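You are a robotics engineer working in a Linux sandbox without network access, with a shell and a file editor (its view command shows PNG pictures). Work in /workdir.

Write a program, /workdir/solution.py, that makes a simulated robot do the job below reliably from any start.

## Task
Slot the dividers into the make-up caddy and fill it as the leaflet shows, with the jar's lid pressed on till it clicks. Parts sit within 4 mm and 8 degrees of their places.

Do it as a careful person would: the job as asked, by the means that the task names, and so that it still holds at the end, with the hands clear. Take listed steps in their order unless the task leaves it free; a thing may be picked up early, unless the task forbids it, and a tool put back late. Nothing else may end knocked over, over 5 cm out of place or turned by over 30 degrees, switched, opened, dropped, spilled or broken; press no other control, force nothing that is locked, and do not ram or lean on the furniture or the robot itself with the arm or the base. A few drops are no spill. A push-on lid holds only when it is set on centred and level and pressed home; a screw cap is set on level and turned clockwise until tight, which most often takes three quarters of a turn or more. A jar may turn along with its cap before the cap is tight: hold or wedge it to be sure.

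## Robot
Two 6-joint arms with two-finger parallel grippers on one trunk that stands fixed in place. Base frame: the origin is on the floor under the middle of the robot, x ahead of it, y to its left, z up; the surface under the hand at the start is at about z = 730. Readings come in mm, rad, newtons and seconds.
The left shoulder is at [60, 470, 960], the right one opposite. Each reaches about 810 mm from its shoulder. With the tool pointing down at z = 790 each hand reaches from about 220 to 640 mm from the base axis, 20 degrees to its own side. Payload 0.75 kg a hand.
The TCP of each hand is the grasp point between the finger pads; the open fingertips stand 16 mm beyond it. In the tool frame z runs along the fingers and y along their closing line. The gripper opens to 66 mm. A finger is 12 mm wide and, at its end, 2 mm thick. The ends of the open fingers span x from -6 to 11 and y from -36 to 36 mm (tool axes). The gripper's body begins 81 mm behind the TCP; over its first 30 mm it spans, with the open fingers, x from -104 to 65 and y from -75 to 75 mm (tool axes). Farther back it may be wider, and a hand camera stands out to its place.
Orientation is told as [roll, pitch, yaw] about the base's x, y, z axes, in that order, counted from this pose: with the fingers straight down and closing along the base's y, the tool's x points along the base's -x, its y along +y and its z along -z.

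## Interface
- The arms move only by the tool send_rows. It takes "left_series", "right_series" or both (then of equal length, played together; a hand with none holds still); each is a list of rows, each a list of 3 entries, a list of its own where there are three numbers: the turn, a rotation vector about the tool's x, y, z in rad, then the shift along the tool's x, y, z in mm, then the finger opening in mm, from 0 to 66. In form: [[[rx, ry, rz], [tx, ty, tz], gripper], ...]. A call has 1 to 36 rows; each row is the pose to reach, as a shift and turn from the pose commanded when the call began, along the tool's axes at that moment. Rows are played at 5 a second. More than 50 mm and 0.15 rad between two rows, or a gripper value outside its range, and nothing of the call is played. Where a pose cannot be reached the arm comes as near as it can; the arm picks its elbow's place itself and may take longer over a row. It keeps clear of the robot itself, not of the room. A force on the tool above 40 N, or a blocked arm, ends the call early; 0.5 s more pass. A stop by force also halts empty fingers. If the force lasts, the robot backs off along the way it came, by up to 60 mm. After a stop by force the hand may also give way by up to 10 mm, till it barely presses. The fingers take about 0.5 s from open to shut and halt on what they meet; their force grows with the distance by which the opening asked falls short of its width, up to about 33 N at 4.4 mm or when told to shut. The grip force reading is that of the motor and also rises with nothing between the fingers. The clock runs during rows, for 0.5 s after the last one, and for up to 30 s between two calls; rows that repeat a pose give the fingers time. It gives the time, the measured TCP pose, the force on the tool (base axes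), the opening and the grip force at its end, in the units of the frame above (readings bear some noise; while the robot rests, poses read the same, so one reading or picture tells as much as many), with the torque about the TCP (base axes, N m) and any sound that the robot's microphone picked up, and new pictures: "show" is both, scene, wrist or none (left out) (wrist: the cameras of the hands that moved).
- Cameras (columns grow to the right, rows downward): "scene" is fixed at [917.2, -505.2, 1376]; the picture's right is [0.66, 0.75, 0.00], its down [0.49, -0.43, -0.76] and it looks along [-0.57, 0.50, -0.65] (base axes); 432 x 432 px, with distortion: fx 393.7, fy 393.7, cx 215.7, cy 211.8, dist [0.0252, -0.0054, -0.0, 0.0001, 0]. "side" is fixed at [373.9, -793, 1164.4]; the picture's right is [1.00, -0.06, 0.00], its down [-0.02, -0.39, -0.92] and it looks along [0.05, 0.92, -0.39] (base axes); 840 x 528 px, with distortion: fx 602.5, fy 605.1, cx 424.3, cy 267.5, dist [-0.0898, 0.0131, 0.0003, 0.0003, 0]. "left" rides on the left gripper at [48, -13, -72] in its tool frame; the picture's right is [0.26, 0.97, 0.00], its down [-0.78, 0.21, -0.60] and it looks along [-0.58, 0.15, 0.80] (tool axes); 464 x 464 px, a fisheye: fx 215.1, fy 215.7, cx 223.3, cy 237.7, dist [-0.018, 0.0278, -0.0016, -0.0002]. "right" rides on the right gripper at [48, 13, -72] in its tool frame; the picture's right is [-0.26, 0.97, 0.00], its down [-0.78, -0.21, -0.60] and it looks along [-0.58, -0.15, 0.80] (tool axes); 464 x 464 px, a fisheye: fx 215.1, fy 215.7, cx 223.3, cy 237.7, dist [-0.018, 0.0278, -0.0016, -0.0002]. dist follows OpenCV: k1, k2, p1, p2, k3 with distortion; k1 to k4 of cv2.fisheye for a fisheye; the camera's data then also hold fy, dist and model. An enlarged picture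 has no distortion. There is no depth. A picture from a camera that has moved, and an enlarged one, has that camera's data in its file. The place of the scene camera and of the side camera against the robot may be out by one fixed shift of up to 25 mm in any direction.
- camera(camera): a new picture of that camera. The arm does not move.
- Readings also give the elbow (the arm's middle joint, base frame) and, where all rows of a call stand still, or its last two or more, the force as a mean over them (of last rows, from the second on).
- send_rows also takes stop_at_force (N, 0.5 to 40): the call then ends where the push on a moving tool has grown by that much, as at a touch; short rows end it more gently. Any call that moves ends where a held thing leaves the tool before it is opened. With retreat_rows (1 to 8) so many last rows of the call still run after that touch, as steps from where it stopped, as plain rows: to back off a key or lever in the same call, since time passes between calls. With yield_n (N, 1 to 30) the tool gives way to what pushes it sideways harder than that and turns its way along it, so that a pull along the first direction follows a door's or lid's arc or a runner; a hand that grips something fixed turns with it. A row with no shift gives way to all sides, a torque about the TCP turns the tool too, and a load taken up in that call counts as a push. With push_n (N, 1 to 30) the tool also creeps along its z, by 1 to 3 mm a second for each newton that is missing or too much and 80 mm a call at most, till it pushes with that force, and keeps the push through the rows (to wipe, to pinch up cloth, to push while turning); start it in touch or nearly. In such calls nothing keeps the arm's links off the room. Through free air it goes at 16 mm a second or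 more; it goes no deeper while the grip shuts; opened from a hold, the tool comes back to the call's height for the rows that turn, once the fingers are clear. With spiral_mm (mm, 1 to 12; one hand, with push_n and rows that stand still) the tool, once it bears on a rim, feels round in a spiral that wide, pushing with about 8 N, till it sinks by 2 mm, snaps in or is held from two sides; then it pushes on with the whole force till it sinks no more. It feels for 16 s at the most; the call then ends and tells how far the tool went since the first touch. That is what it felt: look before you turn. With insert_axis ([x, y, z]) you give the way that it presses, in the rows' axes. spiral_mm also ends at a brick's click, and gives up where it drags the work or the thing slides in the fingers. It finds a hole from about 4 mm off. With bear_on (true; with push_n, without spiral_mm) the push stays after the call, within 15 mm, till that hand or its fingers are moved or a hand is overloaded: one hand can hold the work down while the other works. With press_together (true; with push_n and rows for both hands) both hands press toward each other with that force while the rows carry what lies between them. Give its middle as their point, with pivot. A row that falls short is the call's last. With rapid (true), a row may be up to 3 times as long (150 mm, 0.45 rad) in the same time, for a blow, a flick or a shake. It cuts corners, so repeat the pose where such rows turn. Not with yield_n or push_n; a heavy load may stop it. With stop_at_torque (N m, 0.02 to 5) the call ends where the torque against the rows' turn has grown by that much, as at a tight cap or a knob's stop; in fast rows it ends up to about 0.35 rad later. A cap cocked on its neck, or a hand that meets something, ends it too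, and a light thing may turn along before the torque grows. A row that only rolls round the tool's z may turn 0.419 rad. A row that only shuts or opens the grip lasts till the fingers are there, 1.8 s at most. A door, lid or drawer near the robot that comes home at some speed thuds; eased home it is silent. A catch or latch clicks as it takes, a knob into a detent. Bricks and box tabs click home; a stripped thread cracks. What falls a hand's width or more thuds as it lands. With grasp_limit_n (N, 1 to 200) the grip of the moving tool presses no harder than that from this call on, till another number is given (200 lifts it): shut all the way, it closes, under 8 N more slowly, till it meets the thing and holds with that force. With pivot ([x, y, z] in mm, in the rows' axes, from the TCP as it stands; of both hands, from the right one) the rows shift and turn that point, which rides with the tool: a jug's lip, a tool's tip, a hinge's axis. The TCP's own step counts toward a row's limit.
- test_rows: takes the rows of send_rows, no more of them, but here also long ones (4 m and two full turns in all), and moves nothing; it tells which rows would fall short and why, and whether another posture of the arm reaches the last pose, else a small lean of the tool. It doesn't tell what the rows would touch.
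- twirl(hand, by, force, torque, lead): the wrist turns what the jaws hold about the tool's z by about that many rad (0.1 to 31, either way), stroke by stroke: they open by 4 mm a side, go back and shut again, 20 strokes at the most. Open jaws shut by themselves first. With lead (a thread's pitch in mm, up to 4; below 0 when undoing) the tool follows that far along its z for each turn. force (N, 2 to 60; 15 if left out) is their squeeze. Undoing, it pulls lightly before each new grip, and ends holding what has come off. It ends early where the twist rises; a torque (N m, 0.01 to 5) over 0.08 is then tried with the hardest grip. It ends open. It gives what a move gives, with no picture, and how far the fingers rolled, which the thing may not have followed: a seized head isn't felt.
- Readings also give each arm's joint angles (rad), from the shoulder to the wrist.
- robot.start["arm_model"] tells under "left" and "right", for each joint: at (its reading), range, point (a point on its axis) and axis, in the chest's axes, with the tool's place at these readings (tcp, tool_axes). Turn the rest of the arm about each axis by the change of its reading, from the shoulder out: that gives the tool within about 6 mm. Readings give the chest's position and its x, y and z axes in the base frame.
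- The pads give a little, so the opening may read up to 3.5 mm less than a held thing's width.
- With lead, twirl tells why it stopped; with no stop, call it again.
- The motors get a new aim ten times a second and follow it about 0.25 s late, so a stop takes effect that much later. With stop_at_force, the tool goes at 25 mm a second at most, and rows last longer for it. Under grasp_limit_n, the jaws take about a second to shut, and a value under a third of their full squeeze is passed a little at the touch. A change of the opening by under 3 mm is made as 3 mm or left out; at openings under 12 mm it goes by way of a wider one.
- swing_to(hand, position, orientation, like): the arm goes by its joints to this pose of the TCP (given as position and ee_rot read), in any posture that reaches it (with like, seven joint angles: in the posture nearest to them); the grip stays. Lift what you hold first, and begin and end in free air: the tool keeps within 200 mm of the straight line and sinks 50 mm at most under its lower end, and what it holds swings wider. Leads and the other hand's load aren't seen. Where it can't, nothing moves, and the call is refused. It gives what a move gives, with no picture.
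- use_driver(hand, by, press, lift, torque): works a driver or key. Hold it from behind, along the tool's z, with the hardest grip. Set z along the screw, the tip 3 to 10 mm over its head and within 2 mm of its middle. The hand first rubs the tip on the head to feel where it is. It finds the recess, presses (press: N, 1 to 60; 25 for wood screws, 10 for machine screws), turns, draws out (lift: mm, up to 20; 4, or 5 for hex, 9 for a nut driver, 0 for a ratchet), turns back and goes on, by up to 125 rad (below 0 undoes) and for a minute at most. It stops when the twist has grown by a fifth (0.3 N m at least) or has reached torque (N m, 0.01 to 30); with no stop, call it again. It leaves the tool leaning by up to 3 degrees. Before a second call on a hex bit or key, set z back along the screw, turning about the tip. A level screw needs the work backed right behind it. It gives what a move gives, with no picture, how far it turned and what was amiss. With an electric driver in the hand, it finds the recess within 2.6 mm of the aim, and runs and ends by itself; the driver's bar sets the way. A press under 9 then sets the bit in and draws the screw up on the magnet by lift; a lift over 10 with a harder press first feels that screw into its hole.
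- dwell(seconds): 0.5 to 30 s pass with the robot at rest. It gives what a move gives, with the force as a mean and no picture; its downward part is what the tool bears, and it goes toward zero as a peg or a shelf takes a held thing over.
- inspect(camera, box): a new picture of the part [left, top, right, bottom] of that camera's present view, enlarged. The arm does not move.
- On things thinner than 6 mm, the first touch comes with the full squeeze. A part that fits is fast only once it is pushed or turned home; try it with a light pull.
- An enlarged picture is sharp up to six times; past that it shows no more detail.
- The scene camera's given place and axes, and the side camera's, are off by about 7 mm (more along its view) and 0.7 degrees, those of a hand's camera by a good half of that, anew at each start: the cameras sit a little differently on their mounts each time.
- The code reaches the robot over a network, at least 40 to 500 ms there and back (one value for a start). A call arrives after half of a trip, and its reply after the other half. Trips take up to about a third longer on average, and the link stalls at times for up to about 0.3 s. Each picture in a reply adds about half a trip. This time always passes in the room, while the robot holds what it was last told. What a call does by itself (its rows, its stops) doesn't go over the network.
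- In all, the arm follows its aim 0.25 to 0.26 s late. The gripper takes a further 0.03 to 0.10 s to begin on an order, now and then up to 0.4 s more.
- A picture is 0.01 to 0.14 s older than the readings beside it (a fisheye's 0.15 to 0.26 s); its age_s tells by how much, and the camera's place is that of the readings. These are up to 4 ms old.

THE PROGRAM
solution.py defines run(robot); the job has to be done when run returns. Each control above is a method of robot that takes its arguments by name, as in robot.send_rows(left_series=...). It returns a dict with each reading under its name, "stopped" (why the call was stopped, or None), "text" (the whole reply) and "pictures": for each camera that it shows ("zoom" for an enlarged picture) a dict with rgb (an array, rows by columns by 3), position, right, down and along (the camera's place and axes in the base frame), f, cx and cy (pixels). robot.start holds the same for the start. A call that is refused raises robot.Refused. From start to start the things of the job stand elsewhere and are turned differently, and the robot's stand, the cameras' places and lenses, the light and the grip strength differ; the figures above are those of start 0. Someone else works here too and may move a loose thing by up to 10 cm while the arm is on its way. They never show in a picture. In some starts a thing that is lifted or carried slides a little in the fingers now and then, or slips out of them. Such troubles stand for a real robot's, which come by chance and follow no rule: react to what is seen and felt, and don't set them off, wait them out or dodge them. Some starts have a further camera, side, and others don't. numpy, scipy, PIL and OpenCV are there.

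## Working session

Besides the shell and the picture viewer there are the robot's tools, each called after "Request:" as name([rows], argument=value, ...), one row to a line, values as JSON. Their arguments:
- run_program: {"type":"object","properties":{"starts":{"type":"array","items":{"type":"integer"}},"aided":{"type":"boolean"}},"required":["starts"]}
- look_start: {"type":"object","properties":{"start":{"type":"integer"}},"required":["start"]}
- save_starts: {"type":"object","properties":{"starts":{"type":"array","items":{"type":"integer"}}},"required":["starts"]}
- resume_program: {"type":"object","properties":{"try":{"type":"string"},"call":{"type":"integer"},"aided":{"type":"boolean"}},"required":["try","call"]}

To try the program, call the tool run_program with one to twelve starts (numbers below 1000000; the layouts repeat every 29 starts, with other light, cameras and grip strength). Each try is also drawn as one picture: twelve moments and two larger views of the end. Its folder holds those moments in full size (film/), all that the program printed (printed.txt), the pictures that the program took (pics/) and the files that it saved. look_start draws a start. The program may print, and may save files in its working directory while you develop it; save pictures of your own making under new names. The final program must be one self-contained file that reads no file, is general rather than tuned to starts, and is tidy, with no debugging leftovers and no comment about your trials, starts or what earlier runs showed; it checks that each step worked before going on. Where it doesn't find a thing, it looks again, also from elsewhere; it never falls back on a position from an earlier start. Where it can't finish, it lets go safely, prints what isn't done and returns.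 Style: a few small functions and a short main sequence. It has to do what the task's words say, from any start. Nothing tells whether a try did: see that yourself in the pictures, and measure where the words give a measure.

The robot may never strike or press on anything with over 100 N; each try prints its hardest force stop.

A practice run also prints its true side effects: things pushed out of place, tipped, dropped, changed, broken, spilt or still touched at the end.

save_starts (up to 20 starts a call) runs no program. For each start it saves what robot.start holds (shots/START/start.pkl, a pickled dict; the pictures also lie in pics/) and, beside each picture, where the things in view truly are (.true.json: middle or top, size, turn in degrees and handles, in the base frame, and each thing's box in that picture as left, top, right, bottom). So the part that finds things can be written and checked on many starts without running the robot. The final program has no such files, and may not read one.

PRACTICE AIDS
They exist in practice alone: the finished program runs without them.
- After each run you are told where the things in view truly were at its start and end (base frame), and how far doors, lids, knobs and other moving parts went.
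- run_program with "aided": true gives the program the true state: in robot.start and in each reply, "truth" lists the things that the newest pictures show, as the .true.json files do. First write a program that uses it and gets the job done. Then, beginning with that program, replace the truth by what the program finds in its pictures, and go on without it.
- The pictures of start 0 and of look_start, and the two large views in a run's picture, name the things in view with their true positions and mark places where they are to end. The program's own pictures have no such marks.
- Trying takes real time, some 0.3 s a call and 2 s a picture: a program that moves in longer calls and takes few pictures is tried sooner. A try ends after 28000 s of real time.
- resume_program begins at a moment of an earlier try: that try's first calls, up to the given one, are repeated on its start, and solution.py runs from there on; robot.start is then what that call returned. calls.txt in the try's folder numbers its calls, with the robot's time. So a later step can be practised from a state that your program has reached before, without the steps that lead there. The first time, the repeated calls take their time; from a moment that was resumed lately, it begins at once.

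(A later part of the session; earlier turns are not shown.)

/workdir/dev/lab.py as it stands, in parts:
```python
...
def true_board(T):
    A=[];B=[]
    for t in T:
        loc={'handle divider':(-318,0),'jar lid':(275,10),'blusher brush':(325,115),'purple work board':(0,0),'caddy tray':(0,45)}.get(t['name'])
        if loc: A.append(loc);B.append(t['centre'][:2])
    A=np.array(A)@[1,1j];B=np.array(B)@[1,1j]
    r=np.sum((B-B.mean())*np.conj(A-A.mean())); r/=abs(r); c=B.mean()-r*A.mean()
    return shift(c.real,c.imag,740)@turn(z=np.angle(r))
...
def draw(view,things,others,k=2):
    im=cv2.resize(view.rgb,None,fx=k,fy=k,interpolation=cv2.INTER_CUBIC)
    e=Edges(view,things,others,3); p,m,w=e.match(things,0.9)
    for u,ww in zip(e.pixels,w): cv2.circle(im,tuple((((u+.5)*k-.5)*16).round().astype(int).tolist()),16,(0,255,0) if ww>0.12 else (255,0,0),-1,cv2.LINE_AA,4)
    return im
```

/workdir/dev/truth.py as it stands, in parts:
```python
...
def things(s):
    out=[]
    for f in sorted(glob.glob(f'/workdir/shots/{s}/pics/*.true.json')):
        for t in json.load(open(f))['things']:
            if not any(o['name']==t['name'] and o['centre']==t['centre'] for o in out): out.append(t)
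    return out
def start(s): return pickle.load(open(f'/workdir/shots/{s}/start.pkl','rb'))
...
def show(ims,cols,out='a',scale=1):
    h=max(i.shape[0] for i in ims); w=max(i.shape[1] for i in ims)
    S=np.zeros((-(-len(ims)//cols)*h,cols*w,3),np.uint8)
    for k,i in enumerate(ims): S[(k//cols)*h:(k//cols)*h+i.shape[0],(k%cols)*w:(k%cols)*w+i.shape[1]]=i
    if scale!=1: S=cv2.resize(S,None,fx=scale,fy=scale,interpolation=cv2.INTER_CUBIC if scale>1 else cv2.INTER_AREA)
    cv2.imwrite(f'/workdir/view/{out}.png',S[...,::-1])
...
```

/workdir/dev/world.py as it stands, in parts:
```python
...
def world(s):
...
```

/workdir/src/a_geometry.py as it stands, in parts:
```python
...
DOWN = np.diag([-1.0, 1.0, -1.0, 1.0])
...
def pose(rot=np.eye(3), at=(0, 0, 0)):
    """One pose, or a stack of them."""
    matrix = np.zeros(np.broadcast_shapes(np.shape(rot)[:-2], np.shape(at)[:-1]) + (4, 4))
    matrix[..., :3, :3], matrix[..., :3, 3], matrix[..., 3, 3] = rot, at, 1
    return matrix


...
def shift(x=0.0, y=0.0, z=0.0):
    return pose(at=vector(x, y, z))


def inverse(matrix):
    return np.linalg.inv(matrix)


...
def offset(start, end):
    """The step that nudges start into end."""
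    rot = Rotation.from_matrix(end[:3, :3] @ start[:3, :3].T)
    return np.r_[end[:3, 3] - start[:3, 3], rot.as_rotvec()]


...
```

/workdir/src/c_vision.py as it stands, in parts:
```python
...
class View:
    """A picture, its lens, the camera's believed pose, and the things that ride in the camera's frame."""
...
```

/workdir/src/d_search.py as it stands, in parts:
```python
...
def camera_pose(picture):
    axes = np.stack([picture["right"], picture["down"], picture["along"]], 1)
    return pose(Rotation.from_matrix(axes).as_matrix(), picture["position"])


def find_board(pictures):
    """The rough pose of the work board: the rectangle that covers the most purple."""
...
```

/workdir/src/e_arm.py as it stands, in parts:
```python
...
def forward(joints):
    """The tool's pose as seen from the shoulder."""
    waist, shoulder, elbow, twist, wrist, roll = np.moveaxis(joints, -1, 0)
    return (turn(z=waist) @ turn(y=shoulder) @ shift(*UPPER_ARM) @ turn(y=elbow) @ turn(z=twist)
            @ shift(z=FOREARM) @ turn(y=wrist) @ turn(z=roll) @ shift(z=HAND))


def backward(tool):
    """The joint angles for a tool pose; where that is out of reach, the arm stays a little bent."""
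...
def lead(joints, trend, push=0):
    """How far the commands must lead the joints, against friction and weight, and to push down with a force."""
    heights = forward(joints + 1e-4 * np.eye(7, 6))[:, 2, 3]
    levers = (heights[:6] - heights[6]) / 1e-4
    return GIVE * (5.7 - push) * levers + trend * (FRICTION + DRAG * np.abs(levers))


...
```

```bash
cd /workdir
cut -c1-260 runs/011_start1/log.txt | grep -v '^\[[^]]*\]    ' | head -50
```

```text
[19 47s c2]   look l 0.05/574 [0. 0. 0.][0. 0. 0.] board 0.00/134 tray 0.13/228 short 0.00/78 short 0.00/55 handl 0.00/79
[19 47s c2]   look r 0.87/473 [ -9.9 -27.8   4. ][ 4.4  1.1 -1.7] handl 0.96/76[-1.1 -0.8  0. ]
[19 47s c3]   look l 0.01/518 [0. 0. 0.][0. 0. 0.] board 0.01/150 tray 0.01/152 short 0.01/68 short 0.02/62 handl 0.01/86
[19 47s c3]   look l 0.03/429 [0. 0. 0.][0. 0. 0.] board 0.04/90 tray 0.01/83 short 0.05/65 short 0.04/71 handl 0.00/120
[19 47s c4]   look l 0.21/622 [0. 0. 0.][0. 0. 0.] board 0.06/100 tray 0.30/279 short 0.14/75 short 0.16/67 handl 0.17/101
[19 47s c5]   look l 0.08/517 [0. 0. 0.][0. 0. 0.] board 0.04/122 tray 0.19/133 short 0.07/70 short 0.00/72 handl 0.02/120
[19 47s c5]   look r 0.83/287 [  9.5 -10.6   0.6][ 0.2 -0.1  0. ] blush 0.87/37[0.4 1.2 0. ]
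[19 47s c5]   look r 0.86/273 [12.1 -2.5 -2.2][ 0.6 -0.4  0.1] blush 0.79/27[-1.3 -0.  -0. ]
[19 47s c5]   look r 0.84/551 [-3.6  9.7 -4.9][-0.2 -0.1  0.2] short 0.83/45[-0.2  1.4  0. ] handl 0.94/35[ 0.6  1.1 -0. ] blush 0.89/37[ 1.2 -0.7 -0. ]
[19 47s c5]   look r 0.83/464 [-4.5  2.1  1.7][-0.7  0.2 -0.1] 
[19 47s c6]   look l 0.04/623 [0. 0. 0.][0. 0. 0.] board 0.03/138 tray 0.06/227 short 0.01/75 short 0.00/76 handl 0.05/107
[19 47s c6]   look r 0.87/474 [-2.6 -1.3  2.1][ 0.1 -0.   0. ] handl 0.96/76[-1.2 -0.9  0. ]
[19 47s c6]   look l 0.02/538 [0. 0. 0.][0. 0. 0.] board 0.03/154 tray 0.02/159 short 0.00/66 short 0.06/62 handl 0.00/97
[19 47s c6]   look l 0.19/343 [0. 0. 0.][0. 0. 0.] board 0.28/80 tray 0.27/54 short 0.04/51 short 0.23/59 handl 0.12/99
[19 47s c7]   look l 0.05/226 [0. 0. 0.][0. 0. 0.] board 0.00/88 tray 0.14/85 handl 0.00/27
[19 47s c7]   look l 0.36/630 [0. 0. 0.][0. 0. 0.] board 0.26/152 short 0.14/75 short 0.19/74 handl 0.26/145
[19 47s c7]   look r 0.84/289 [ 3.5 -4.1 -0.5][-0.  -0.2  0. ] 
[19 47s c7]   look r 0.86/275 [-0.3 -0.7  0.6][ 0.3 -0.1  0.1] 
[19 47s c8]   look r 0.84/553 [-1.2  0.  -1.3][ 0.  -0.1 -0. ] handl 0.95/37[ 0.7  1.2 -0. ] blush 0.92/37[ 1.1 -0.8 -0. ]
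[19 47s c8]   look r 0.83/464 [-0.2  0.3  0.7][-0.1  0.1 -0.1] 
[37 121s c54]   look l 0.63/313 [ 4.4 34.6  2.4][ -2.    4.2 -11.7] board 0.37/90 tray 0.58/109
[37 121s c55]   look l 0.20/174 [0. 0. 0.][0. 0. 0.] board 0.02/90 tray 0.39/84
[37 121s c55]   look l 0.53/399 [0. 0. 0.][0. 0. 0.] board 0.22/100 toner 0.00/19
[37 121s c56]   look l 0.43/704 [0. 0. 0.][0. 0. 0.] board 0.21/136 tray 0.55/238 toner 0.41/16 pad 0.26/65 cream 0.34/67 gold 0.19/51
[37 121s c56]   look r 0.83/623 [ 2.2  1.1 -1.6][-0.   0.   0.2] toner 0.61/32[-1.  -1.6 -0. ] pad 0.72/79[-0.6 -1.1  0. ] cream 0.81/72[-2.1 -2.3  0. ] colog 0.68/74[1.7 0.3 0. ]
[37 121s c56]   look r 0.87/549 [-0.3  0.5  0.4][-0.1  0.1  0. ] 
[37 121s c56]   look r 0.85/680 [-1.4  0.6  0.8][ 0.2 -0.1 -0.1] blush 0.83/41[ 1.2 -0.9  0. ]
[37 121s c56]   look r 0.90/944 [ 0.8 -0.7  0.2][-0.2  0.1  0. ] holde 0.86/102[-1.6 -0.3  0. ] cream 0.81/30[ 0.6 -1.3 -0. ]
[55 194s c86]   look l 0.58/408 [ 0.4  0.2 -0.6][-0.  -0.1 -0. ] board 0.33/108 tray 0.58/127 holde 0.83/135[ 1.3 -0.1  0. ] gold 0.41/16
[55 194s c86]   look l 0.30/132 [0. 0. 0.][0. 0. 0.] board 0.20/84 tray 0.47/48
[55 194s c87]   look l 0.51/462 [0. 0. 0.][0. 0. 0.] board 0.26/122 toner 0.18/16
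[55 194s c87]   look l 0.51/818 [0. 0. 0.][0. 0. 0.] board 0.43/144 tray 0.59/222 toner 0.44/80 lid 0.39/22 pad 0.23/52 cream 0.35/54 gold 0.30/53 gold 0.49/50
[55 194s c88]   look r 0.85/713 [ 0.1 -0.3 -0.5][ 0. -0. -0.] gold 0.59/50
[55 194s c88]   look r 0.87/602 [ 0.   0.4 -0.3][0.  0.  0.1] 
[55 194s c88]   look r 0.86/714 [ 0.6 -0.4 -0.1][-0.1 -0.1 -0. ] blush 0.79/42[ 1.1 -0.7  0. ]
[55 194s c88]   look r 0.91/950 [-0.3 -0.2  0.5][ 0.   0.1 -0. ] holde 0.87/105[-1.3  0.   0. ]
[55 194s c119] SURVEY lost ['brush stand', 'gold lipstick', 'gold lipstick', 'short divider', 'short divider', 'handle divider'] short[-219    1    0] short[-268    0    0] handl[-319    1    0] blush[326 116   0] toner[170   4   0] stand[0 0 0] lid[276  10   
[55 194s c119] MOVE short divider
[55 194s c120]  grasp short divider cost 1.8 left Grip(x=-16, z=22, width=5, opening=20) lean 8
[57 229s c120]   look l 0.40/83 [0. 0. 0.][0. 0. 0.] board 0.28/28 tray 0.46/55
[57 229s c120] Traceback (most recent call last):
  File "solution.py", line 1394, in run
    try: real_run(robot)
         ~~~~~~~~^^^^^^^
  File "solution.py", line 1318, in run
    move(bench, step)
    ~~~~^^^^^^^^^^^^^
  File "solution.py", line 1346, in g
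    r=f(*a,**k)
  File "solution.py", line 1273, in move
```

```bash
cd /workdir; sed -n '/MOVE handle/,/MOVE brush/p' runs/011_start22/log.txt | cut -c1-200; echo; sed -n '/MOVE toner/,/Traceback/p' runs/011_start17/log.txt | cut -c1-200
```

```text
[98 210s c36] MOVE handle divider
[98 210s c36]  grasp handle divider cost 2.6 left Grip(x=-38, z=82, width=6, opening=24) lean 24
[99 218s c36]    r 24r at [ 464.5 -100.8  286.6] off [-1.9 -0.6 -3.4][-0.2  0.3  0. ] F [-0.4  0.1 -2. ] w 66.1
[100 223s c36]    l 22r at [-320.1  -37.2  134.2] off [1.6 1.1 1.9][ 0.4 -0.6 -0.1] F [1.6 0.6 4.6] w 24.3
[101 223s c36]   look l 0.71/396 [-0.3 -0.1  0.1][ 0.  -0.1  0. ] handl 0.55/167[ 2.7 -0.1 -0. ]
[102 226s c36]    l 6r at [-318.4  -38.9  122.4] off [ 0.2 -0.5  0. ][-0.2  0.   0.1] F [ 1.1 -1.   3.6] w 24.3
[103 227s c36]    l 5r at [-318.4  -39.8   92.1] off [ 0.2 -1.3 -0.3][-0.2  0.1 -0.2] F [ 1.1 -0.9  4.1] w 24.3
[104 227s c36]   look l 0.73/328 [-0.3 -0.  -0.8][ 0. -0. -0.] 
[105 229s c36]    l 3r at [-319.4  -39.5   90.5] off [-0.5 -1.1 -1.2][-0.2 -0.1 -0.2] F [-0.4 -1.5  5.8] w 5.2
[106 231s c36]    l 6r at [-319.6  -38.   109.3] off [-0.3  1.5 -1.1][-0.2 -0.1  0.2] F [ 0.1  0.9 -7.9] w 5.2
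[106 231s c36]  next goal cost 1.2 [ 0.3 47.   6.1]
[107 239s c36]    l 35r at [-39.2  46.1 147.8] off [ 0.6 -0.4 -5.6][-0.5  0.3 -0.2] F [ 1.6 -1.4  2.8] w 5.2
[108 244s c37]    r 22r at [  23.2 -120.4  219. ] off [-0.6  1.9 -3.4][ 0.2 -0.6 -0.1] F [-2.6 -6.8  1. ] w 66.1
[109 244s c37]   look r 0.87/788 [ 1.3  1.7 -0.3][ 0.2  0.1 -0.1] toner 0.90/80[-0.9 -1.1 -0. ]
[110 244s c37]   look l 0.86/575 [ 0.8  0.7 -0.7][-0.2  0.2 -0. ] gold 0.81/61[ 1.8 -0.2  0. ] gold 0.85/52[1.7 0.7 0. ]
[111 244s c37]   look r zoom 0.82/683 [-0.4  0.2 -0.7][ 0.  -0.1  0. ] short 0.56/56 short 0.54/56
[111 244s c37]   exam 0.69/71 0.91/237 [-0.2 -0.   0.9][ 0.4  0.  -0.5] part at [ 0.6 45.2 55.9] tilt [0.6 0.4] yaw -0.6
[112 248s c37]    l 8r at [-42.2  46.2 125.9] off [-2.3 -0.9 -9.5][-0.4  0.2  0.5] F [10.2 -6.4  1.7] w 5.2
[113 251s c37]    l 10r at [-40.   45.6 137.1] off [-0.1 -1.5  1.7][-0.  -0.   0.1] F [-9.6  7.8 -1.2] w 5.2
[114 251s c37]   look l 0.82/567 [0.2 0.3 1.3][-0. -0. -0.] short 0.59/67
[115 251s c38]   look r zoom 0.83/671 [-0.2  0.2 -0.2][ 0. -0. -0.] short 0.46/53
[115 251s c38]   exam 0.62/73 0.89/234 [-0.7  0.5 -0. ][ 0.6  0.4 -0.1] part at [-0.4 46.1 48.2] tilt [ 0.3 -0.6] yaw -0.1
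[116 255s c38]    l 9r at [-39.6  49.2 142.7] off [0.2 1.7 7.4][ 0.5 -0.2  0.2] F [ 2.8 -1.8  3. ] w 5.2
[117 257s c38]    l 8r at [-40.   48.9 136.4] off [-0.2  1.4  1.1][ 0.1 -0.1 -0.2] F [ 2.4 -2.7  3.5] w 5.2
[118 260s c38]    l 9r at [-40.6  47.3 134. ] off [-0.7 -0.2 -1.3][-0.2 -0.1 -0.2] F [ 4.1 -2.4  3. ] w 5.2
[119 262s c38]    l 9r at [-39.9  46.4 131.8] off [-0.1 -1.1 -3.4][ 0.   0.3 -0.1] F [ 6.1 -4.2  3.6] w 5.2
[120 263s c38]    l 4r at [-39.2  46.1 127.2] off [ 0.6 -1.4  1. ][-0.3  0.2 -0.2] F [-2.7  1.3  2.7] w 5.2
[121 263s c38]   look l 0.85/553 [0.1 0.2 0.1][-0. -0.  0.] short 0.60/61
[122 263s c38]   look r zoom 0.87/679 [-0.1  0.  -0.2][ 0. -0. -0.] short 0.57/48
[122 263s c38]   exam 0.59/67 0.96/223 [-0.5 -0.2 -0.3][ 0.1 -0.  -0.1] part at [ 0.  45.  36.7] tilt [0.2 0.1] yaw -0.2
[123 267s c39]    l 10r at [-40.5  51.4 106.4] off [-1.2  3.5 10.9][ 0.5 -0.4  0.1] F [-2.4  4.5 10.4] w 5.4
[124 269s c39]    l 3r at [-40.   51.7 104.2] off [-0.7  3.8  8.7][ 0.5 -0.9  0.4] F [ 0.5  4.6 15.7] w 5.6
[125 270s c39]    l 3r at [-39.8  51.  103.7] off [-0.6  3.1  8.2][ 0.4 -1.   0.6] F [-4.6  5.3 15.3] w 5.4
[126 271s c39]    l 3r at [-39.5  50.3 103.4] off [-0.2  2.4  7.9][ 0.4 -0.8  0.1] F [-11.8  11.7  18.2] w 5.0
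[127 271s c39]   look l 0.78/507 [-1.  -0.6 -0.2][ 0. -0.  0.] tray 0.83/155[0.5 1.4 0. ] short 0.36/46[0.5 1.2 0. ] short 0.74/114[0.5 1.5 0. ]
[128 271s c39]   look r zoom 0.75/712 [-0.2 -0.2  0. ][ 0. -0. -0.] short 0.29/44 short 0.20/43
[128 271s c40]   exam 0.37/67 0.80/178 [5.7 0.2 5.5][-0.5 -4.5 -0.2] part at [ 5.9 49.7 18.9] tilt [-5.3  0.1] yaw -0.0
[129 275s c40]    l 3r at [-40.5  49.9 102.9] off [-0.2  2.5  7.5][ 0.3 -0.8  0.1] F [-8.2  8.7  7.6] w 5.0
[130 276s c40]    l 3r at [-40.8  48.3  97.1] off [-0.5  0.9  1.6][-0.1 -0.3  0.2] F [-6.2  5.3  2.8] w 24.1
[131 279s c40]    l 10r at [-41.3  50.  148.6] off [-0.4  0.8  1.6][ 0.2  0.1 -0.3] F [-0.9  0.4 -5.1] w 24.1
[132 279s c40]   look l 0.78/832 [-1.7  0.4  0.4][-0.  -0.1 -0. ] tray 0.87/226[1.9 0.1 0. ] short 0.50/71[1.9 0.1 0. ] short 0.82/91[1.9 0.2 0. ] handl 0.50/157[-1.5 -1.5  0.1] toner 0.99/74[-2.5  0.
[133 279s c41]   look r zoom 0.86/894 [-0.4 -0.  -0.1][ 0. -0. -0.] tray 0.90/209[ 2.6 -0.3 -0. ] short 0.31/41[ 2.6 -0.2 -0. ] short 0.51/42[ 2.6 -0.4 -0. ] handl 0.87/190[2.2 1.3 0.6] toner 0.98/96[
[133 279s c42]   exam 0.47/160 0.85/182 [2.  0.8 0.5][ 0.6 -1.   0.1] part at [ 6.3 48.9 19. ] tilt [-5.7  0.8] yaw -0.4
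[133 279s c42] DONE handle divider 25.8 [ 0.8  0.8 18.9] 5.7
[133 279s c42] MOVE brush stand

[178 387s c51] MOVE toner bottle
[178 387s c51]  grasp toner bottle cost 1.1 right Grip(x=0, z=106, width=26, opening=42) lean 16
[179 395s c51]    l 26r at [-494.5  -25.2  290.6] off [ 0.5 -0.2  0.6][0.  0.3 0.2] F [ 1.4 -0.5  0.3] w 65.9
[180 401s c51]    r 25r at [168.5 111.2 157.5] off [-2.3  0.   1.2][-0.4  0.7 -0.4] F [2.2 0.1 3.9] w 41.6
[181 401s c51]   look r 0.83/911 [ 0.1 -1.3 -1.1][ 0.1 -0.1 -0.2] handl 0.49/85
[182 404s c52]    r 6r at [170.4 111.  146.5] off [0.4 0.  0.2][ 0.4 -0.1  0.4] F [2.  0.7 3. ] w 41.6
[183 405s c52]    r 5r at [170.8 110.3 116.8] off [ 0.8 -0.7  0.5][ 0.  -0.3  0.4] F [2.2 0.8 3.3] w 41.6
[184 405s c52]   look r 0.80/760 [-0.5  0.4  0.2][ 0.1  0.1 -0.1] handl 0.48/65
[185 408s c52]    r 3r at [170.1 111.1 117. ] off [ 0.6 -0.5  0.3][ 0.1 -0.3  0.4] F [1.1 0.7 5.7] w 25.1
[186 410s c52] Traceback (most recent call last):
```

```bash
cd /workdir/dev; cat truth.py; cat > replay.py <<'E'
"""replay a recorded run through the current code as far as calls agree: from replay import *"""
from world import *
import pickle
def records(run):
    out=[]
    with open(f'/workdir/runs/{run}/rec.pkl','rb') as f:
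        while True:
            try: out.append(pickle.load(f))
            except EOFError: return out
def unpack(r):
    r=dict(r); r['pictures']={k:{**p,'rgb':cv2.imdecode(p['png'],1)} for k,p in r['pictures'].items()}; return r
class Replay:
    class Refused(Exception): pass
    def __init__(s,run): s.R=records(run); s.start=unpack(s.R[0][2]); s.i=0
    def __getattr__(s,name):
        def call(**kw):
            s.i+=1; assert s.R[s.i][0]==name,(s.i,name,s.R[s.i][0]); return unpack(s.R[s.i][2])
        return call
time.sleep=lambda s:None
np.set_printoptions(precision=1, suppress=True, linewidth=220)
E
cat > t23.py <<'E'
from replay import *
R=records('011_start1'); s=unpack(R[0][2]); B=true_board(truth.things(1))
pics=[unpack(r[2])['pictures'] for r in R[:20] if r[2]['pictures']]
print([list(p) for p in pics])
Bf=find_board([q for p in pics for q in p.values()]); print(offset(B,Bf)*[1,1,1,57,57,57])
Bi,fixed,parts=world(1); ims=[]
for p in pics:
    if 'left' in p:
        v=View(p['left'],Bi@camera_pose(p['left']),None); ims.append(draw(v,fixed[2:4]+fixed[5:]+parts,fixed[:2],1))
truth.show(ims,3,'/workdir/view/a.png')
E
python t23.py
```

```text
import json,pickle,glob,numpy as np
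def things(s):
    out=[]
    for f in sorted(glob.glob(f'/workdir/shots/{s}/pics/*.true.json')):
        for t in json.load(open(f))['things']:
            if not any(o['name']==t['name'] and o['centre']==t['centre'] for o in out): out.append(t)
    return out
def start(s): return pickle.load(open(f'/workdir/shots/{s}/start.pkl','rb'))
import cv2
def log(run):
    L=pickle.load(open(f'/workdir/runs/{run}/log.pkl','rb'))
    for l in L:
        for p in l.get('pictures',{}).values():
            if 'png' in p: p['rgb']=cv2.imdecode(p.pop('png'),1)
    return L
def show(ims,cols,out='a',scale=1):
    h=max(i.shape[0] for i in ims); w=max(i.shape[1] for i in ims)
    S=np.zeros((-(-len(ims)//cols)*h,cols*w,3),np.uint8)
    for k,i in enumerate(ims): S[(k//cols)*h:(k//cols)*h+i.shape[0],(k%cols)*w:(k%cols)*w+i.shape[1]]=i
    if scale!=1: S=cv2.resize(S,None,fx=scale,fy=scale,interpolation=cv2.INTER_CUBIC if scale>1 else cv2.INTER_AREA)
    cv2.imwrite(f'/workdir/view/{out}.png',S[...,::-1])
np.set_printoptions(precision=2,suppress=True,linewidth=200)
[['scene', 'right', 'left', 'side'], ['left'], ['left'], ['left'], ['left'], ['right'], ['right'], ['right'], ['right']]
[ 1.2 -5.3  0.   0.   0.  -4.6]
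```

View /workdir/view/a.png

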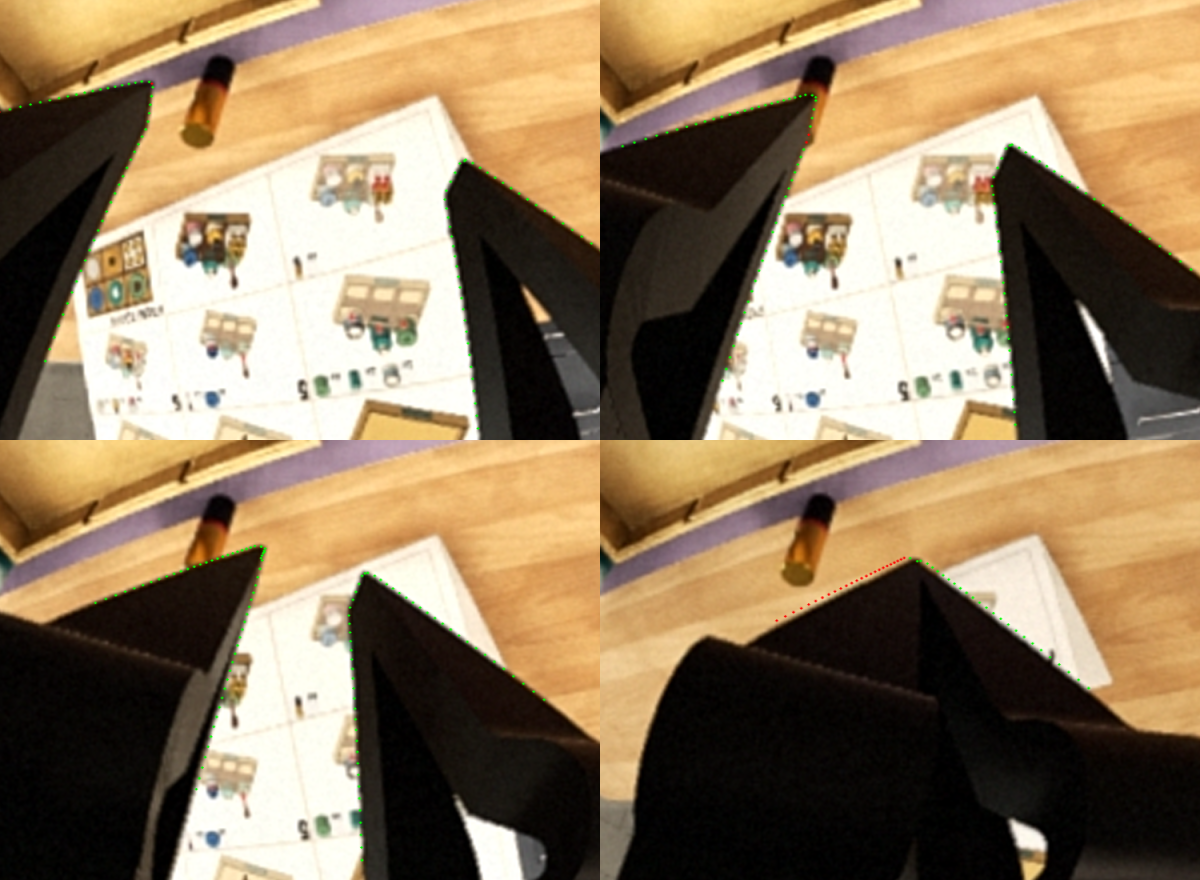

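```bash
cd /workdir/dev; sed -i "s#'/workdir/view/a.png'#'a'#" t23.py; python t23.py
```

```text
[['scene', 'right', 'left', 'side'], ['left'], ['left'], ['left'], ['left'], ['right'], ['right'], ['right'], ['right']]
[ 1.2 -5.3  0.   0.   0.  -4.6]
```

View /workdir/view/a.png

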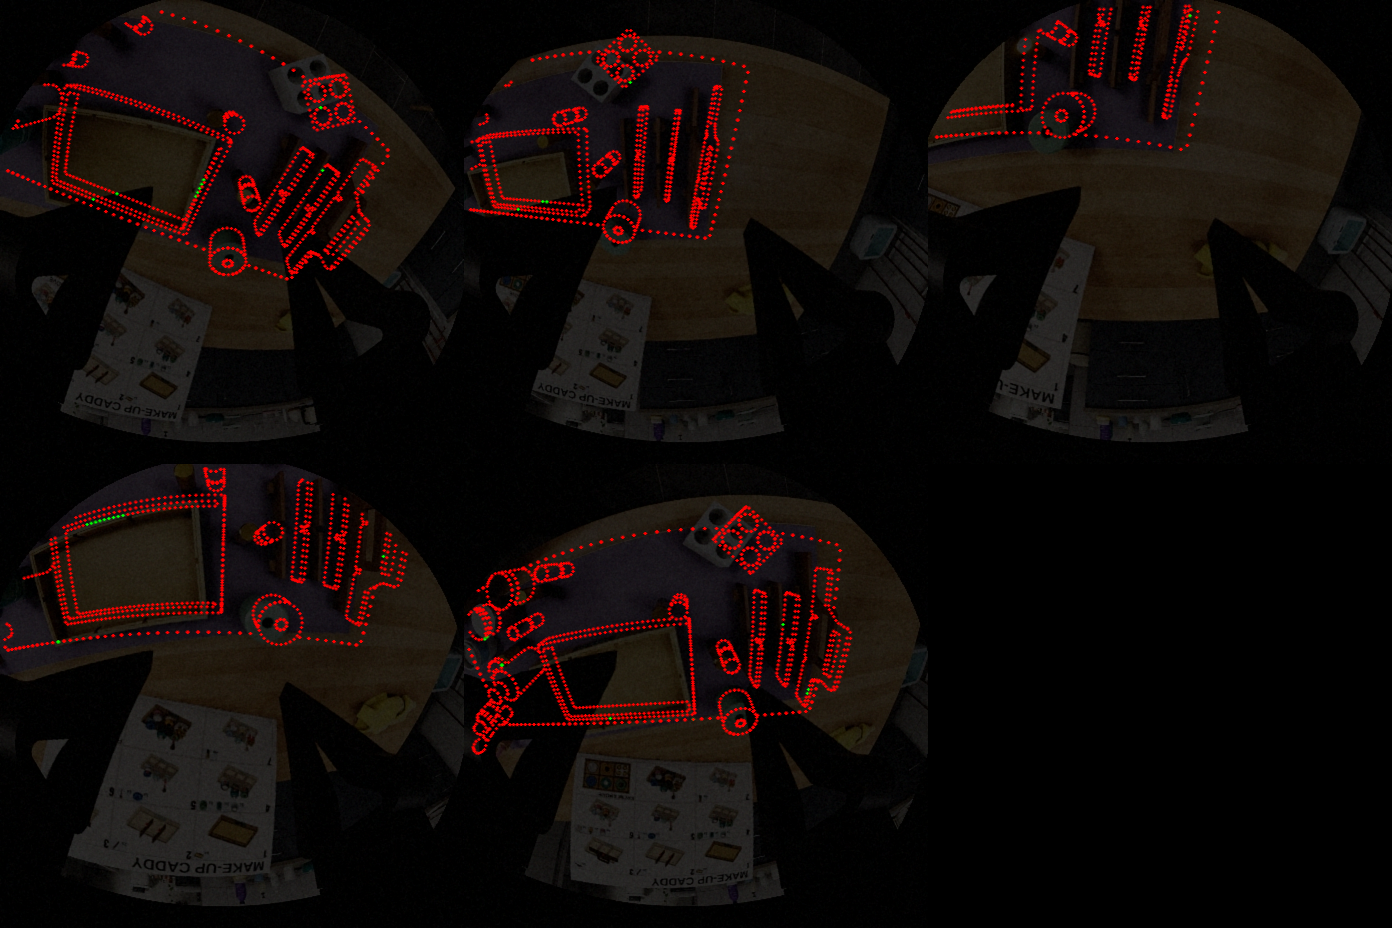

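```bash
cd /workdir/dev; cat > t24.py <<'E'
from replay import *
def stat(im):
    g=im.astype(np.float32); L=g.mean(2); 
    n=np.median(np.abs((L-cv2.medianBlur(L,3))[40:200,120:340]))
    return f"{np.percentile(g.reshape(-1,3),98,axis=0).astype(int)} med{np.median(L[40:200,120:340]):.0f} n{n:.1f}"
for s in range(40):
    P=truth.start(s)['pictures']; print(s,' | '.join(k[0:2]+' '+stat(P[k]['rgb']) for k in ('left','right','scene')))
for run in ('011_start1','011_start8'):
    print([ (k[0],int(np.percentile(cv2.imdecode(p['png'],1),98))) for r in records(run)[:70] for k,p in r[2]['pictures'].items()])
E
python t24.py
```

```text
0 le [255 255 254] med185 n0.3 | ri [255 251 244] med190 n0.3 | sc [237 240 237] med48 n0.7
1 le [38 36 35] med20 n0.7 | ri [255 250 240] med141 n0.3 | sc [255 239 226] med55 n0.3
2 le [254 251 251] med172 n0.3 | ri [255 255 254] med133 n0.3 | sc [231 229 224] med47 n0.3
3 le [255 255 255] med176 n0.7 | ri [246 220 194] med154 n0.3 | sc [255 250 239] med89 n1.0
4 le [255 255 252] med200 n0.0 | ri [255 255 255] med208 n0.3 | sc [255 255 251] med92 n0.7
5 le [253 239 232] med175 n0.3 | ri [255 248 234] med177 n0.3 | sc [255 255 255] med121 n1.0
6 le [255 255 253] med179 n0.7 | ri [243 236 225] med127 n0.3 | sc [243 233 226] med80 n1.0
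7 le [250 238 219] med120 n0.7 | ri [226 223 212] med114 n0.7 | sc [255 255 244] med156 n0.7
8 le [255 255 244] med156 n0.7 | ri [251 246 233] med144 n0.3 | sc [255 255 255] med133 n0.7
9 le [219 209 201] med101 n1.0 | ri [233 227 216] med142 n0.7 | sc [249 240 233] med105 n0.7
10 le [255 255 255] med212 n0.3 | ri [255 255 255] med194 n0.3 | sc [242 236 234] med73 n1.3
11 le [255 255 254] med204 n0.7 | ri [255 255 248] med145 n0.3 | sc [255 253 245] med162 n0.7
12 le [248 241 237] med130 n0.3 | ri [255 254 245] med201 n0.3 | sc [250 238 230] med130 n1.3
13 le [255 248 238] med173 n1.0 | ri [255 254 243] med149 n0.7 | sc [246 244 239] med42 n0.7
14 le [246 254 255] med195 n0.0 | ri [254 241 235] med175 n0.7 | sc [255 249 232] med84 n0.7
15 le [208 207 206] med137 n0.7 | ri [253 252 250] med166 n0.3 | sc [250 243 237] med130 n0.3
16 le [250 247 243] med160 n0.3 | ri [229 230 229] med159 n0.7 | sc [239 242 254] med123 n0.7
17 le [227 232 226] med134 n1.0 | ri [254 239 234] med156 n0.0 | sc [238 226 217] med138 n0.3
18 le [255 255 255] med178 n0.0 | ri [240 239 241] med147 n0.7 | sc [250 247 244] med117 n0.7
19 le [255 241 224] med144 n0.3 | ri [246 244 234] med154 n0.7 | sc [231 225 214] med105 n1.7
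20 le [226 224 219] med153 n0.3 | ri [234 223 215] med141 n0.0 | sc [255 255 255] med59 n1.0
21 le [247 245 242] med144 n0.3 | ri [223 226 224] med146 n0.7 | sc [232 235 235] med108 n0.3
22 le [255 252 247] med191 n0.0 | ri [255 255 251] med189 n0.7 | sc [255 255 246] med114 n1.0
23 le [255 254 242] med164 n0.3 | ri [230 228 220] med140 n1.0 | sc [255 255 241] med84 n0.3
24 le [242 236 223] med162 n0.3 | ri [193 178 158] med112 n0.7 | sc [250 240 236] med154 n1.0
25 le [244 254 255] med157 n0.7 | ri [255 255 253] med186 n1.0 | sc [255 255 254] med120 n0.7
26 le [246 240 234] med141 n0.3 | ri [255 255 254] med177 n0.3 | sc [240 249 246] med98 n0.7
27 le [253 234 212] med157 n0.7 | ri [237 228 219] med138 n0.7 | sc [244 238 226] med70 n0.7
28 le [255 251 246] med190 n0.7 | ri [214 210 206] med144 n0.0 | sc [246 243 237] med56 n1.0
29 le [255 255 255] med178 n0.3 | ri [255 255 254] med184 n0.7 | sc [250 242 232] med74 n0.7
30 le [255 251 247] med165 n0.3 | ri [244 243 242] med148 n0.7 | sc [255 225 207] med107 n0.7
31 le [241 243 232] med157 n0.0 | ri [243 234 226] med138 n0.3 | sc [241 232 220] med175 n1.3
32 le [255 255 255] med190 n0.3 | ri [255 255 252] med177 n0.3 | sc [245 248 245] med158 n0.7
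33 le [255 246 231] med161 n0.0 | ri [242 215 195] med127 n0.7 | sc [243 244 233] med55 n0.7
34 le [221 220 222] med166 n0.3 | ri [244 233 232] med182 n0.3 | sc [255 255 254] med177 n0.7
35 le [236 233 234] med86 n0.3 | ri [252 235 227] med146 n0.7 | sc [255 255 252] med124 n1.0
36 le [255 250 243] med111 n0.7 | ri [255 253 244] med159 n0.0 | sc [255 255 251] med119 n0.3
37 le [230 224 213] med150 n0.3 | ri [255 255 255] med144 n0.0 | sc [255 255 255] med191 n1.3
38 le [250 222 204] med124 n0.7 | ri [231 255 255] med145 n0.7 | sc [247 246 255] med109 n1.0
39 le [255 255 250] med192 n0.7 | ri [255 251 242] med164 n0.3 | sc [235 234 228] med169 n1.0
[('s', 248), ('r', 254), ('l', 37), ('s', 246), ('l', 36), ('l', 38), ('l', 39), ('l', 38), ('r', 255), ('r', 255), ('r', 255), ('r', 255), ('l', 37), ('l', 32), ('l', 37), ('l', 38), ('r', 255), ('r', 255), ('r', 255), ('r', 255), ('l', 37), ('l', 34), ('l', 36), ('l', 40), ('r', 255), ('r', 255), ('r', 255), ('r', 255), ('l', 30)]
[('s', 255), ('r', 246), ('l', 255), ('s', 252), ('l', 254), ('l', 255), ('l', 255), ('l', 251), ('r', 255), ('r', 255), ('r', 254), ('r', 255), ('l', 229), ('l', 221), ('r', 255), ('l', 248), ('z', 255), ('l', 225), ('z', 255), ('l', 222), ('z', 229), ('l', 224), ('z', 255), ('l', 250), ('z', 255), ('l', 232), ('l', 226), ('r', 255), ('l', 222), ('z', 255), ('l', 225), ('z', 251)]
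```

```bash
cd /workdir/dev; cat > t25.py <<'E'
from replay import *
def joints_log(run,hand):
    R=records(run); side=1 if hand=='left' else -1; Sh=shift(60,470*side,960); out=[]
    def meas(r): return inverse(Sh)@pose(Rotation.from_euler('xyz',r[hand+'_ee_rot']).as_matrix()*(-1,1,-1),r[hand+'_position'])
    q=backward(meas(R[0][2])); C=forward(q+lead(q,0)*.75); C[:3,:3]=DOWN[:3,:3]
    for i,(n,kw,r) in enumerate(R):
        if n=='send_rows' and hand+'_series' in kw:
            Ts=np.array([C@pose(Rotation.from_rotvec(w).as_matrix(),t) for w,t,g in kw[hand+'_series']]); C=Ts[-1]
            out.append((i,backward(Ts),backward(meas(r)),np.array(r[hand+'_force']),r[hand+'_opening']))
            if r['stopped']: C=meas(r)
    return out
if __name__=='__main__':
    L=joints_log(sys.argv[1],sys.argv[2]); a,b=int(sys.argv[3]),int(sys.argv[4]); q0=None
    np.set_printoptions(precision=0)
    for i,c,q,F,w in L:
        if a<=i<=b:
            if q0 is None: q0=q; print(q*1000)
            print(i,'q',(q-q0)*1e3,'cmd-q',(c[-1]-q)*1e3,F); print('      sh',(c[-12:,1]-q0[1])*1e3,'el',(c[-12:,2]-q0[2])*1e3)
E
python t25.py 011_start22 left 107 124
```

```text
[-688.  893.  780. -343. 1257. 1083.]
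107 q [0. 0. 0. 0. 0. 0.] cmd-q [ -2.  -8.  19.  -2. -18.   2.] [ 2. -1.  3.]
      sh [-214. -164. -118. -115.  -93.  -71.  -53.  -37.  -24.  -15.  -10.   -8.] el [ -21.  -88. -149. -135. -102.  -71.  -45.  -22.   -4.    8.   16.   19.]
112 q [  5.  -6.  82. -14. -79.  20.] cmd-q [ -4.  -9. -10.   1.   5.  -1.] [10. -6.  2.]
      sh [-13. -26. -46. -59. -38. -22. -17. -15.] el [20. 24. 29. 51. 55. 61. 70. 73.]
113 q [  2. -17.  67. -12. -60.  15.] cmd-q [ -2.   0. -15.   1.   3.   1.] [-10.   8.  -1.]
      sh [-18. -26. -38. -54. -66. -54. -33. -22. -18. -16.] el [70. 62. 50. 35. 16. 18. 29. 40. 49. 52.]
116 q [  7.  -8.  40. -18. -45.  11.] cmd-q [-3.  3.  1. -4. -6.  7.] [ 3. -2.  3.]
      sh [-20. -30. -46. -57. -45. -24. -12.  -7.  -5.] el [49. 42. 30. 10.  6. 17. 28. 37. 41.]
117 q [  9.   2.  40. -23. -46.  21.] cmd-q [ -5.  -2.   9.  -2. -10.   2.] [ 2. -3.  4.]
      sh [-11. -26. -45. -50. -26.  -8.  -2.  -0.] el [39. 34. 26. 12. 23. 35. 45. 49.]
118 q [  9.  -1.  55. -28. -54.  25.] cmd-q [-6. -1. -0.  3. -7. -4.] [ 4. -2.  3.]
      sh [ -4. -17. -36. -51. -44. -22.  -9.  -4.  -2.] el [48. 44. 38. 25. 22. 32. 43. 52. 55.]
119 q [  5.  -1.  59. -19. -59.  20.] cmd-q [-3. -2. -6. -3. -1. -1.] [ 6. -4.  4.]
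      sh [ -6. -18. -35. -51. -45. -23.  -9.  -4.  -2.] el [53. 47. 38. 24. 19. 30. 41. 50. 53.]
120 q [  5.   7.  60. -25. -64.  23.] cmd-q [  1.  -2.   5.  -2. -15.   3.] [-3.  1.  3.]
      sh [-2.  1.  4.  5.] el [51. 57. 63. 65.]
123 q [  11.   31.   87.  -37. -125.   52.] cmd-q [ -7.  11.  11.  -3. -18.   1.] [-2.  4. 10.]
      sh [ 6.  9. 12. 17. 23. 29. 34. 39. 41. 42.] el [66. 69. 73. 79. 84. 89. 93. 96. 98. 98.]
124 q [  13.   32.   97.  -48. -139.   57.] cmd-q [-9. 21.  6. 11. -2. -3.] [ 0.  5. 16.]
      sh [46. 49. 53.] el [100. 101. 103.]
```

```bash
cd /workdir; cat > dev/lg.sh <<'E'
#!/bin/bash
# lg.sh RUN from to : condensed log
awk -v a=$2 -v b=$3 '{n=substr($1,2)+0} n>=a && n<=b' /workdir/runs/$1/log.txt | grep -v "${4:- look }" | sed -E 's/^\[([0-9]+) [^]]*\] +/\1 /; s/\[ +/[/g; s/ +\]/]/g; s/  +/ /g' | cut -c1-190
E
chmod +x dev/lg.sh; dev/lg.sh 011_start8 64 92; dev/lg.sh 011_start8 138 170
```

```text
66 exam 0.61/74 0.83/185 [-0.3 -0.3 1.][-0.4 1.2 -0.3] part at [-39.1 45.8 49.8] tilt [2.1 0.4] yaw 90.2
67 l 9r at [-38.3 30.5 66.6] off [0.3 0.1 0.][0. -0.2 -0.4] F [1.6 -3.3 4.2] w 4.1
69 exam 0.57/74 0.81/175 [-0.1 0.1 -0.1][0.2 0.5 -0.2] part at [-38.2 46. 35.] tilt [0.3 -0.3] yaw 89.3
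70 l 9r at [-38.9 29.1 66.3] off [-0.2 -1.3 -0.4][-0.2 -0.1 0.] F [-0.1 0. 2.3] w 4.1
71 l 9r at [-38.6 30.2 68.2] off [0.1 -0.2 1.5][0.1 -0.1 0.1] F [0.6 -0.9 3.7] w 4.1
72 l 4r at [-38.4 31.2 60.9] off [0.3 0.7 3.2][0.2 -0.3 0.] F [1.3 -1. 6.3] w 4.2
73 l 6r at [-36. 33. 74.6] off [2.6 2.6 0.9][0.3 -0.4 -0.4] F [6.2 -7.7 -4.] w 4.1
74 l 6r at [-39.4 31.6 67.6] off [-0.7 1.2 0.9][0.2 0. -0.] F [0.7 -1. 3.2] w 4.1
76 exam 0.59/72 0.79/183 [0.1 -0.6 -0.8][-2.1 0.3 -0.3] part at [-40. 45.6 35.2] tilt [0.3 1.8] yaw 89.7
77 l 8r at [-38. 31.2 65.8] off [0.1 -0.6 -1.1][-0.1 -0. -0.3] F [-2.8 2.8 2.4] w 4.1
78 l 9r at [-36.8 32.1 66.7] off [1.3 0.3 -0.2][-0. 0.1 0.2] F [2.5 -2.5 2.5] w 4.1
79 l 9r at [-37.6 31.3 67.4] off [0.5 -0.5 0.5][0.1 -0.1 0.] F [1.6 -3.3 2.8] w 4.1
80 l 9r at [-37.6 31.4 67.7] off [0.5 -0.4 0.8][0. -0.3 -0.2] F [1.5 -2.2 4.3] w 4.1
81 l 4r at [-38.5 31.3 58.6] off [-0.4 -0.5 0.7][0. -0.3 -0.2] F [2.1 -3.9 3.3] w 4.1
83 exam 0.49/68 0.74/139 [0.2 0.2 0.1][0.2 -0.1 -0.4] part at [-37.7 47.7 26.8] tilt [-0.3 -0.4] yaw 89.0
84 l 8r at [-37.3 32.6 40.] off [-0. 0.7 3.2][0.2 -0.1 -0.1] F [-9.6 10.6 3.4] w 4.1
85 l 3r at [-36.8 32.9 38.3] off [0.5 1.1 1.5][0.3 -0.3 -0.] F [-3.1 3.5 6.8] w 4.1
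87 exam 0.24/61 0.81/148 [-0.7 0.1 -0.5][-0.1 0.4 -0.1] part at [-37. 48.7 6.1] tilt [0.2 -0.3] yaw 89.4
88 l 3r at [-36.6 32.8 38.3] off [0.9 1.4 1.5][0.1 -0.1 -0.1] F [-3.6 5.3 4.1] w 4.2
89 l 3r at [-36.9 32.7 38.3] off [0.6 1.2 1.5][0.1 -0. -0.1] F [-2.7 2.6 -0.6] w 20.2
90 l 8r at [-36.7 32. 77.7] off [1.4 -0.7 -0.6][-0.1 -0.2 -0.1] F [-1.2 1.2 -6.2] w 20.2
92 exam 0.43/132 0.84/166 [-0.1 -0. -0.1][0.1 1.4 0.1] part at [-36.8 48.9 6.] tilt [1.8 -0.3] yaw 89.4
92 DONE short divider 1.5 [-38.9 0.5 6.] 1.8
92 MOVE handle divider
92 grasp handle divider cost 1.8 left Grip(x=-38, z=82, width=6, opening=24) lean 16
139 exam 0.74/181 0.83/269 [-0.1 0.3 -0.][0.4 -0. -0.] part at [-75.7 82.9 103.4] tilt [0.4 0.5] yaw -0.2
140 l 12r at [-73.8 86.1 100.2] off [0.8 0.2 0.9][0.1 -0. 0.2] F [-4.3 4.3 0.9] w 55.1
142 exam 0.69/195 0.81/234 [0.3 0.3 0.1][0.2 -0.3 0.] part at [-72.6 84.1 45.9] tilt [-0.4 -0.3] yaw 0.0
143 l 9r at [-75.6 86.2 97.3] off [-0.9 0.8 -2.][0.1 -0. 0.] F [-11.1 8.9 -0.4] w 55.1
144 l 9r at [-75.3 84.6 99.3] off [-0.5 -0.7 -0.][-0.1 0.2 0.] F [-10.1 8.7 -1.3] w 55.1
145 l 4r at [-73.8 85.6 94.2] off [1. 0.3 3.9][0.2 -0.3 -0.1] F [1.5 -1.5 1.7] w 55.1
146 l 6r at [-73.1 86.2 107.5] off [1.6 0.8 1.2][-0. 0. 0.1] F [-0.4 0.2 -6.6] w 55.1
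147 l 6r at [-74.8 85.2 100.7] off [-0. -0.1 1.4][0. -0.3 0.] F [-2.2 0.4 0.7] w 55.1
149 exam 0.64/196 0.86/235 [-0.1 -0.1 0.1][-0.1 0.1 0.] part at [-73.8 83.2 46.7] tilt [-0.2 0.] yaw -0.3
150 l 9r at [-74.8 87.6 101.3] off [-0.1 2.2 2.][0.2 -0.1 -0.1] F [2.6 -2.9 1.6] w 55.1
151 l 9r at [-74.2 83.5 96.3] off [0.6 -1.9 -2.9][-0.3 0.3 -0.] F [-9.4 8.1 0.2] w 55.1
152 l 9r at [-75.6 84.1 96.5] off [-0.9 -1.2 -2.8][-0.1 0.1 -0.1] F [4.3 -3.6 1.3] w 55.1
153 l 9r at [-74.8 84.9 99.6] off [-0. -0.5 0.3][-0. 0. 0.] F [-9.4 7. -0.7] w 55.1
154 l 4r at [-73. 86.4 94.5] off [1.7 1. 4.2][0.2 -0.4 0.1] F [0.5 -0.4 1.1] w 55.1
155 l 6r at [-73.7 86.1 107.8] off [1. 0.7 1.5][0.1 -0.1 0.2] F [-0.6 1.2 -7.3] w 55.1
156 l 6r at [-74.3 86.1 101.5] off [0.4 0.7 2.3][0. -0.1 0.1] F [-0.5 0.6 1.5] w 55.1
158 exam 0.66/196 0.83/236 [-0.1 -0.1 -0.][-0.1 0.1 0.] part at [-73.5 84.1 47.5] tilt [-0.1 0.] yaw -0.3
159 l 9r at [-74.8 86.1 100.3] off [-0.1 0.5 1.][0.2 -0. -0.1] F [3.9 -3.5 1.8] w 55.1
160 l 4r at [-74.1 86.2 91.2] off [0.6 0.7 0.9][0.1 -0.2 0.2] F [2.9 -3. 2.] w 55.1
162 exam 0.71/196 0.78/208 [-0.1 0.3 -0.2][0.2 0.1 0.] part at [-73.2 84.6 36.9] tilt [0. -0.4] yaw -0.2
163 l 10r at [-74.1 85.8 60.3] off [0.5 1.2 0.9][0.1 0. 0.2] F [2. -1.2 4.2] w 55.1
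165 exam 0.75/169 0.80/144 [0.8 -1.5 0.][-1.3 -0.7 0.] part at [-72.2 82.6 5.9] tilt [-0.7 1.1] yaw -0.0
166 l 3r at [-73.9 85.7 60.3] off [0.6 1.2 0.9][0.1 -0.1 0.3] F [1. -0.8 4.] w 55.1
167 l 3r at [-73.7 85.2 59.3] off [0.7 0.7 -0.1][0. -0.1 0.1] F [6.5 -5.6 0.9] w 66.0
168 l 8r at [-70.8 86.6 101.6] off [2.8 1.4 2.3][0. -0.3 0.2] F [-0.7 1.6 -5.6] w 66.0
170 exam 0.70/142 0.78/179 [-0.5 1.1 -0.][1.1 0.5 -0.] part at [-72.1 83.4 5.9] tilt [-0.4 0.1] yaw -0.0
170 DONE brush stand 1.7 [-74.4 35.8 5.8] 0.4
170 MOVE cotton pad jar
170 grasp cotton pad jar cost 6.4 right Grip(x=0, z=44, width=54, opening=66) lean -16
```

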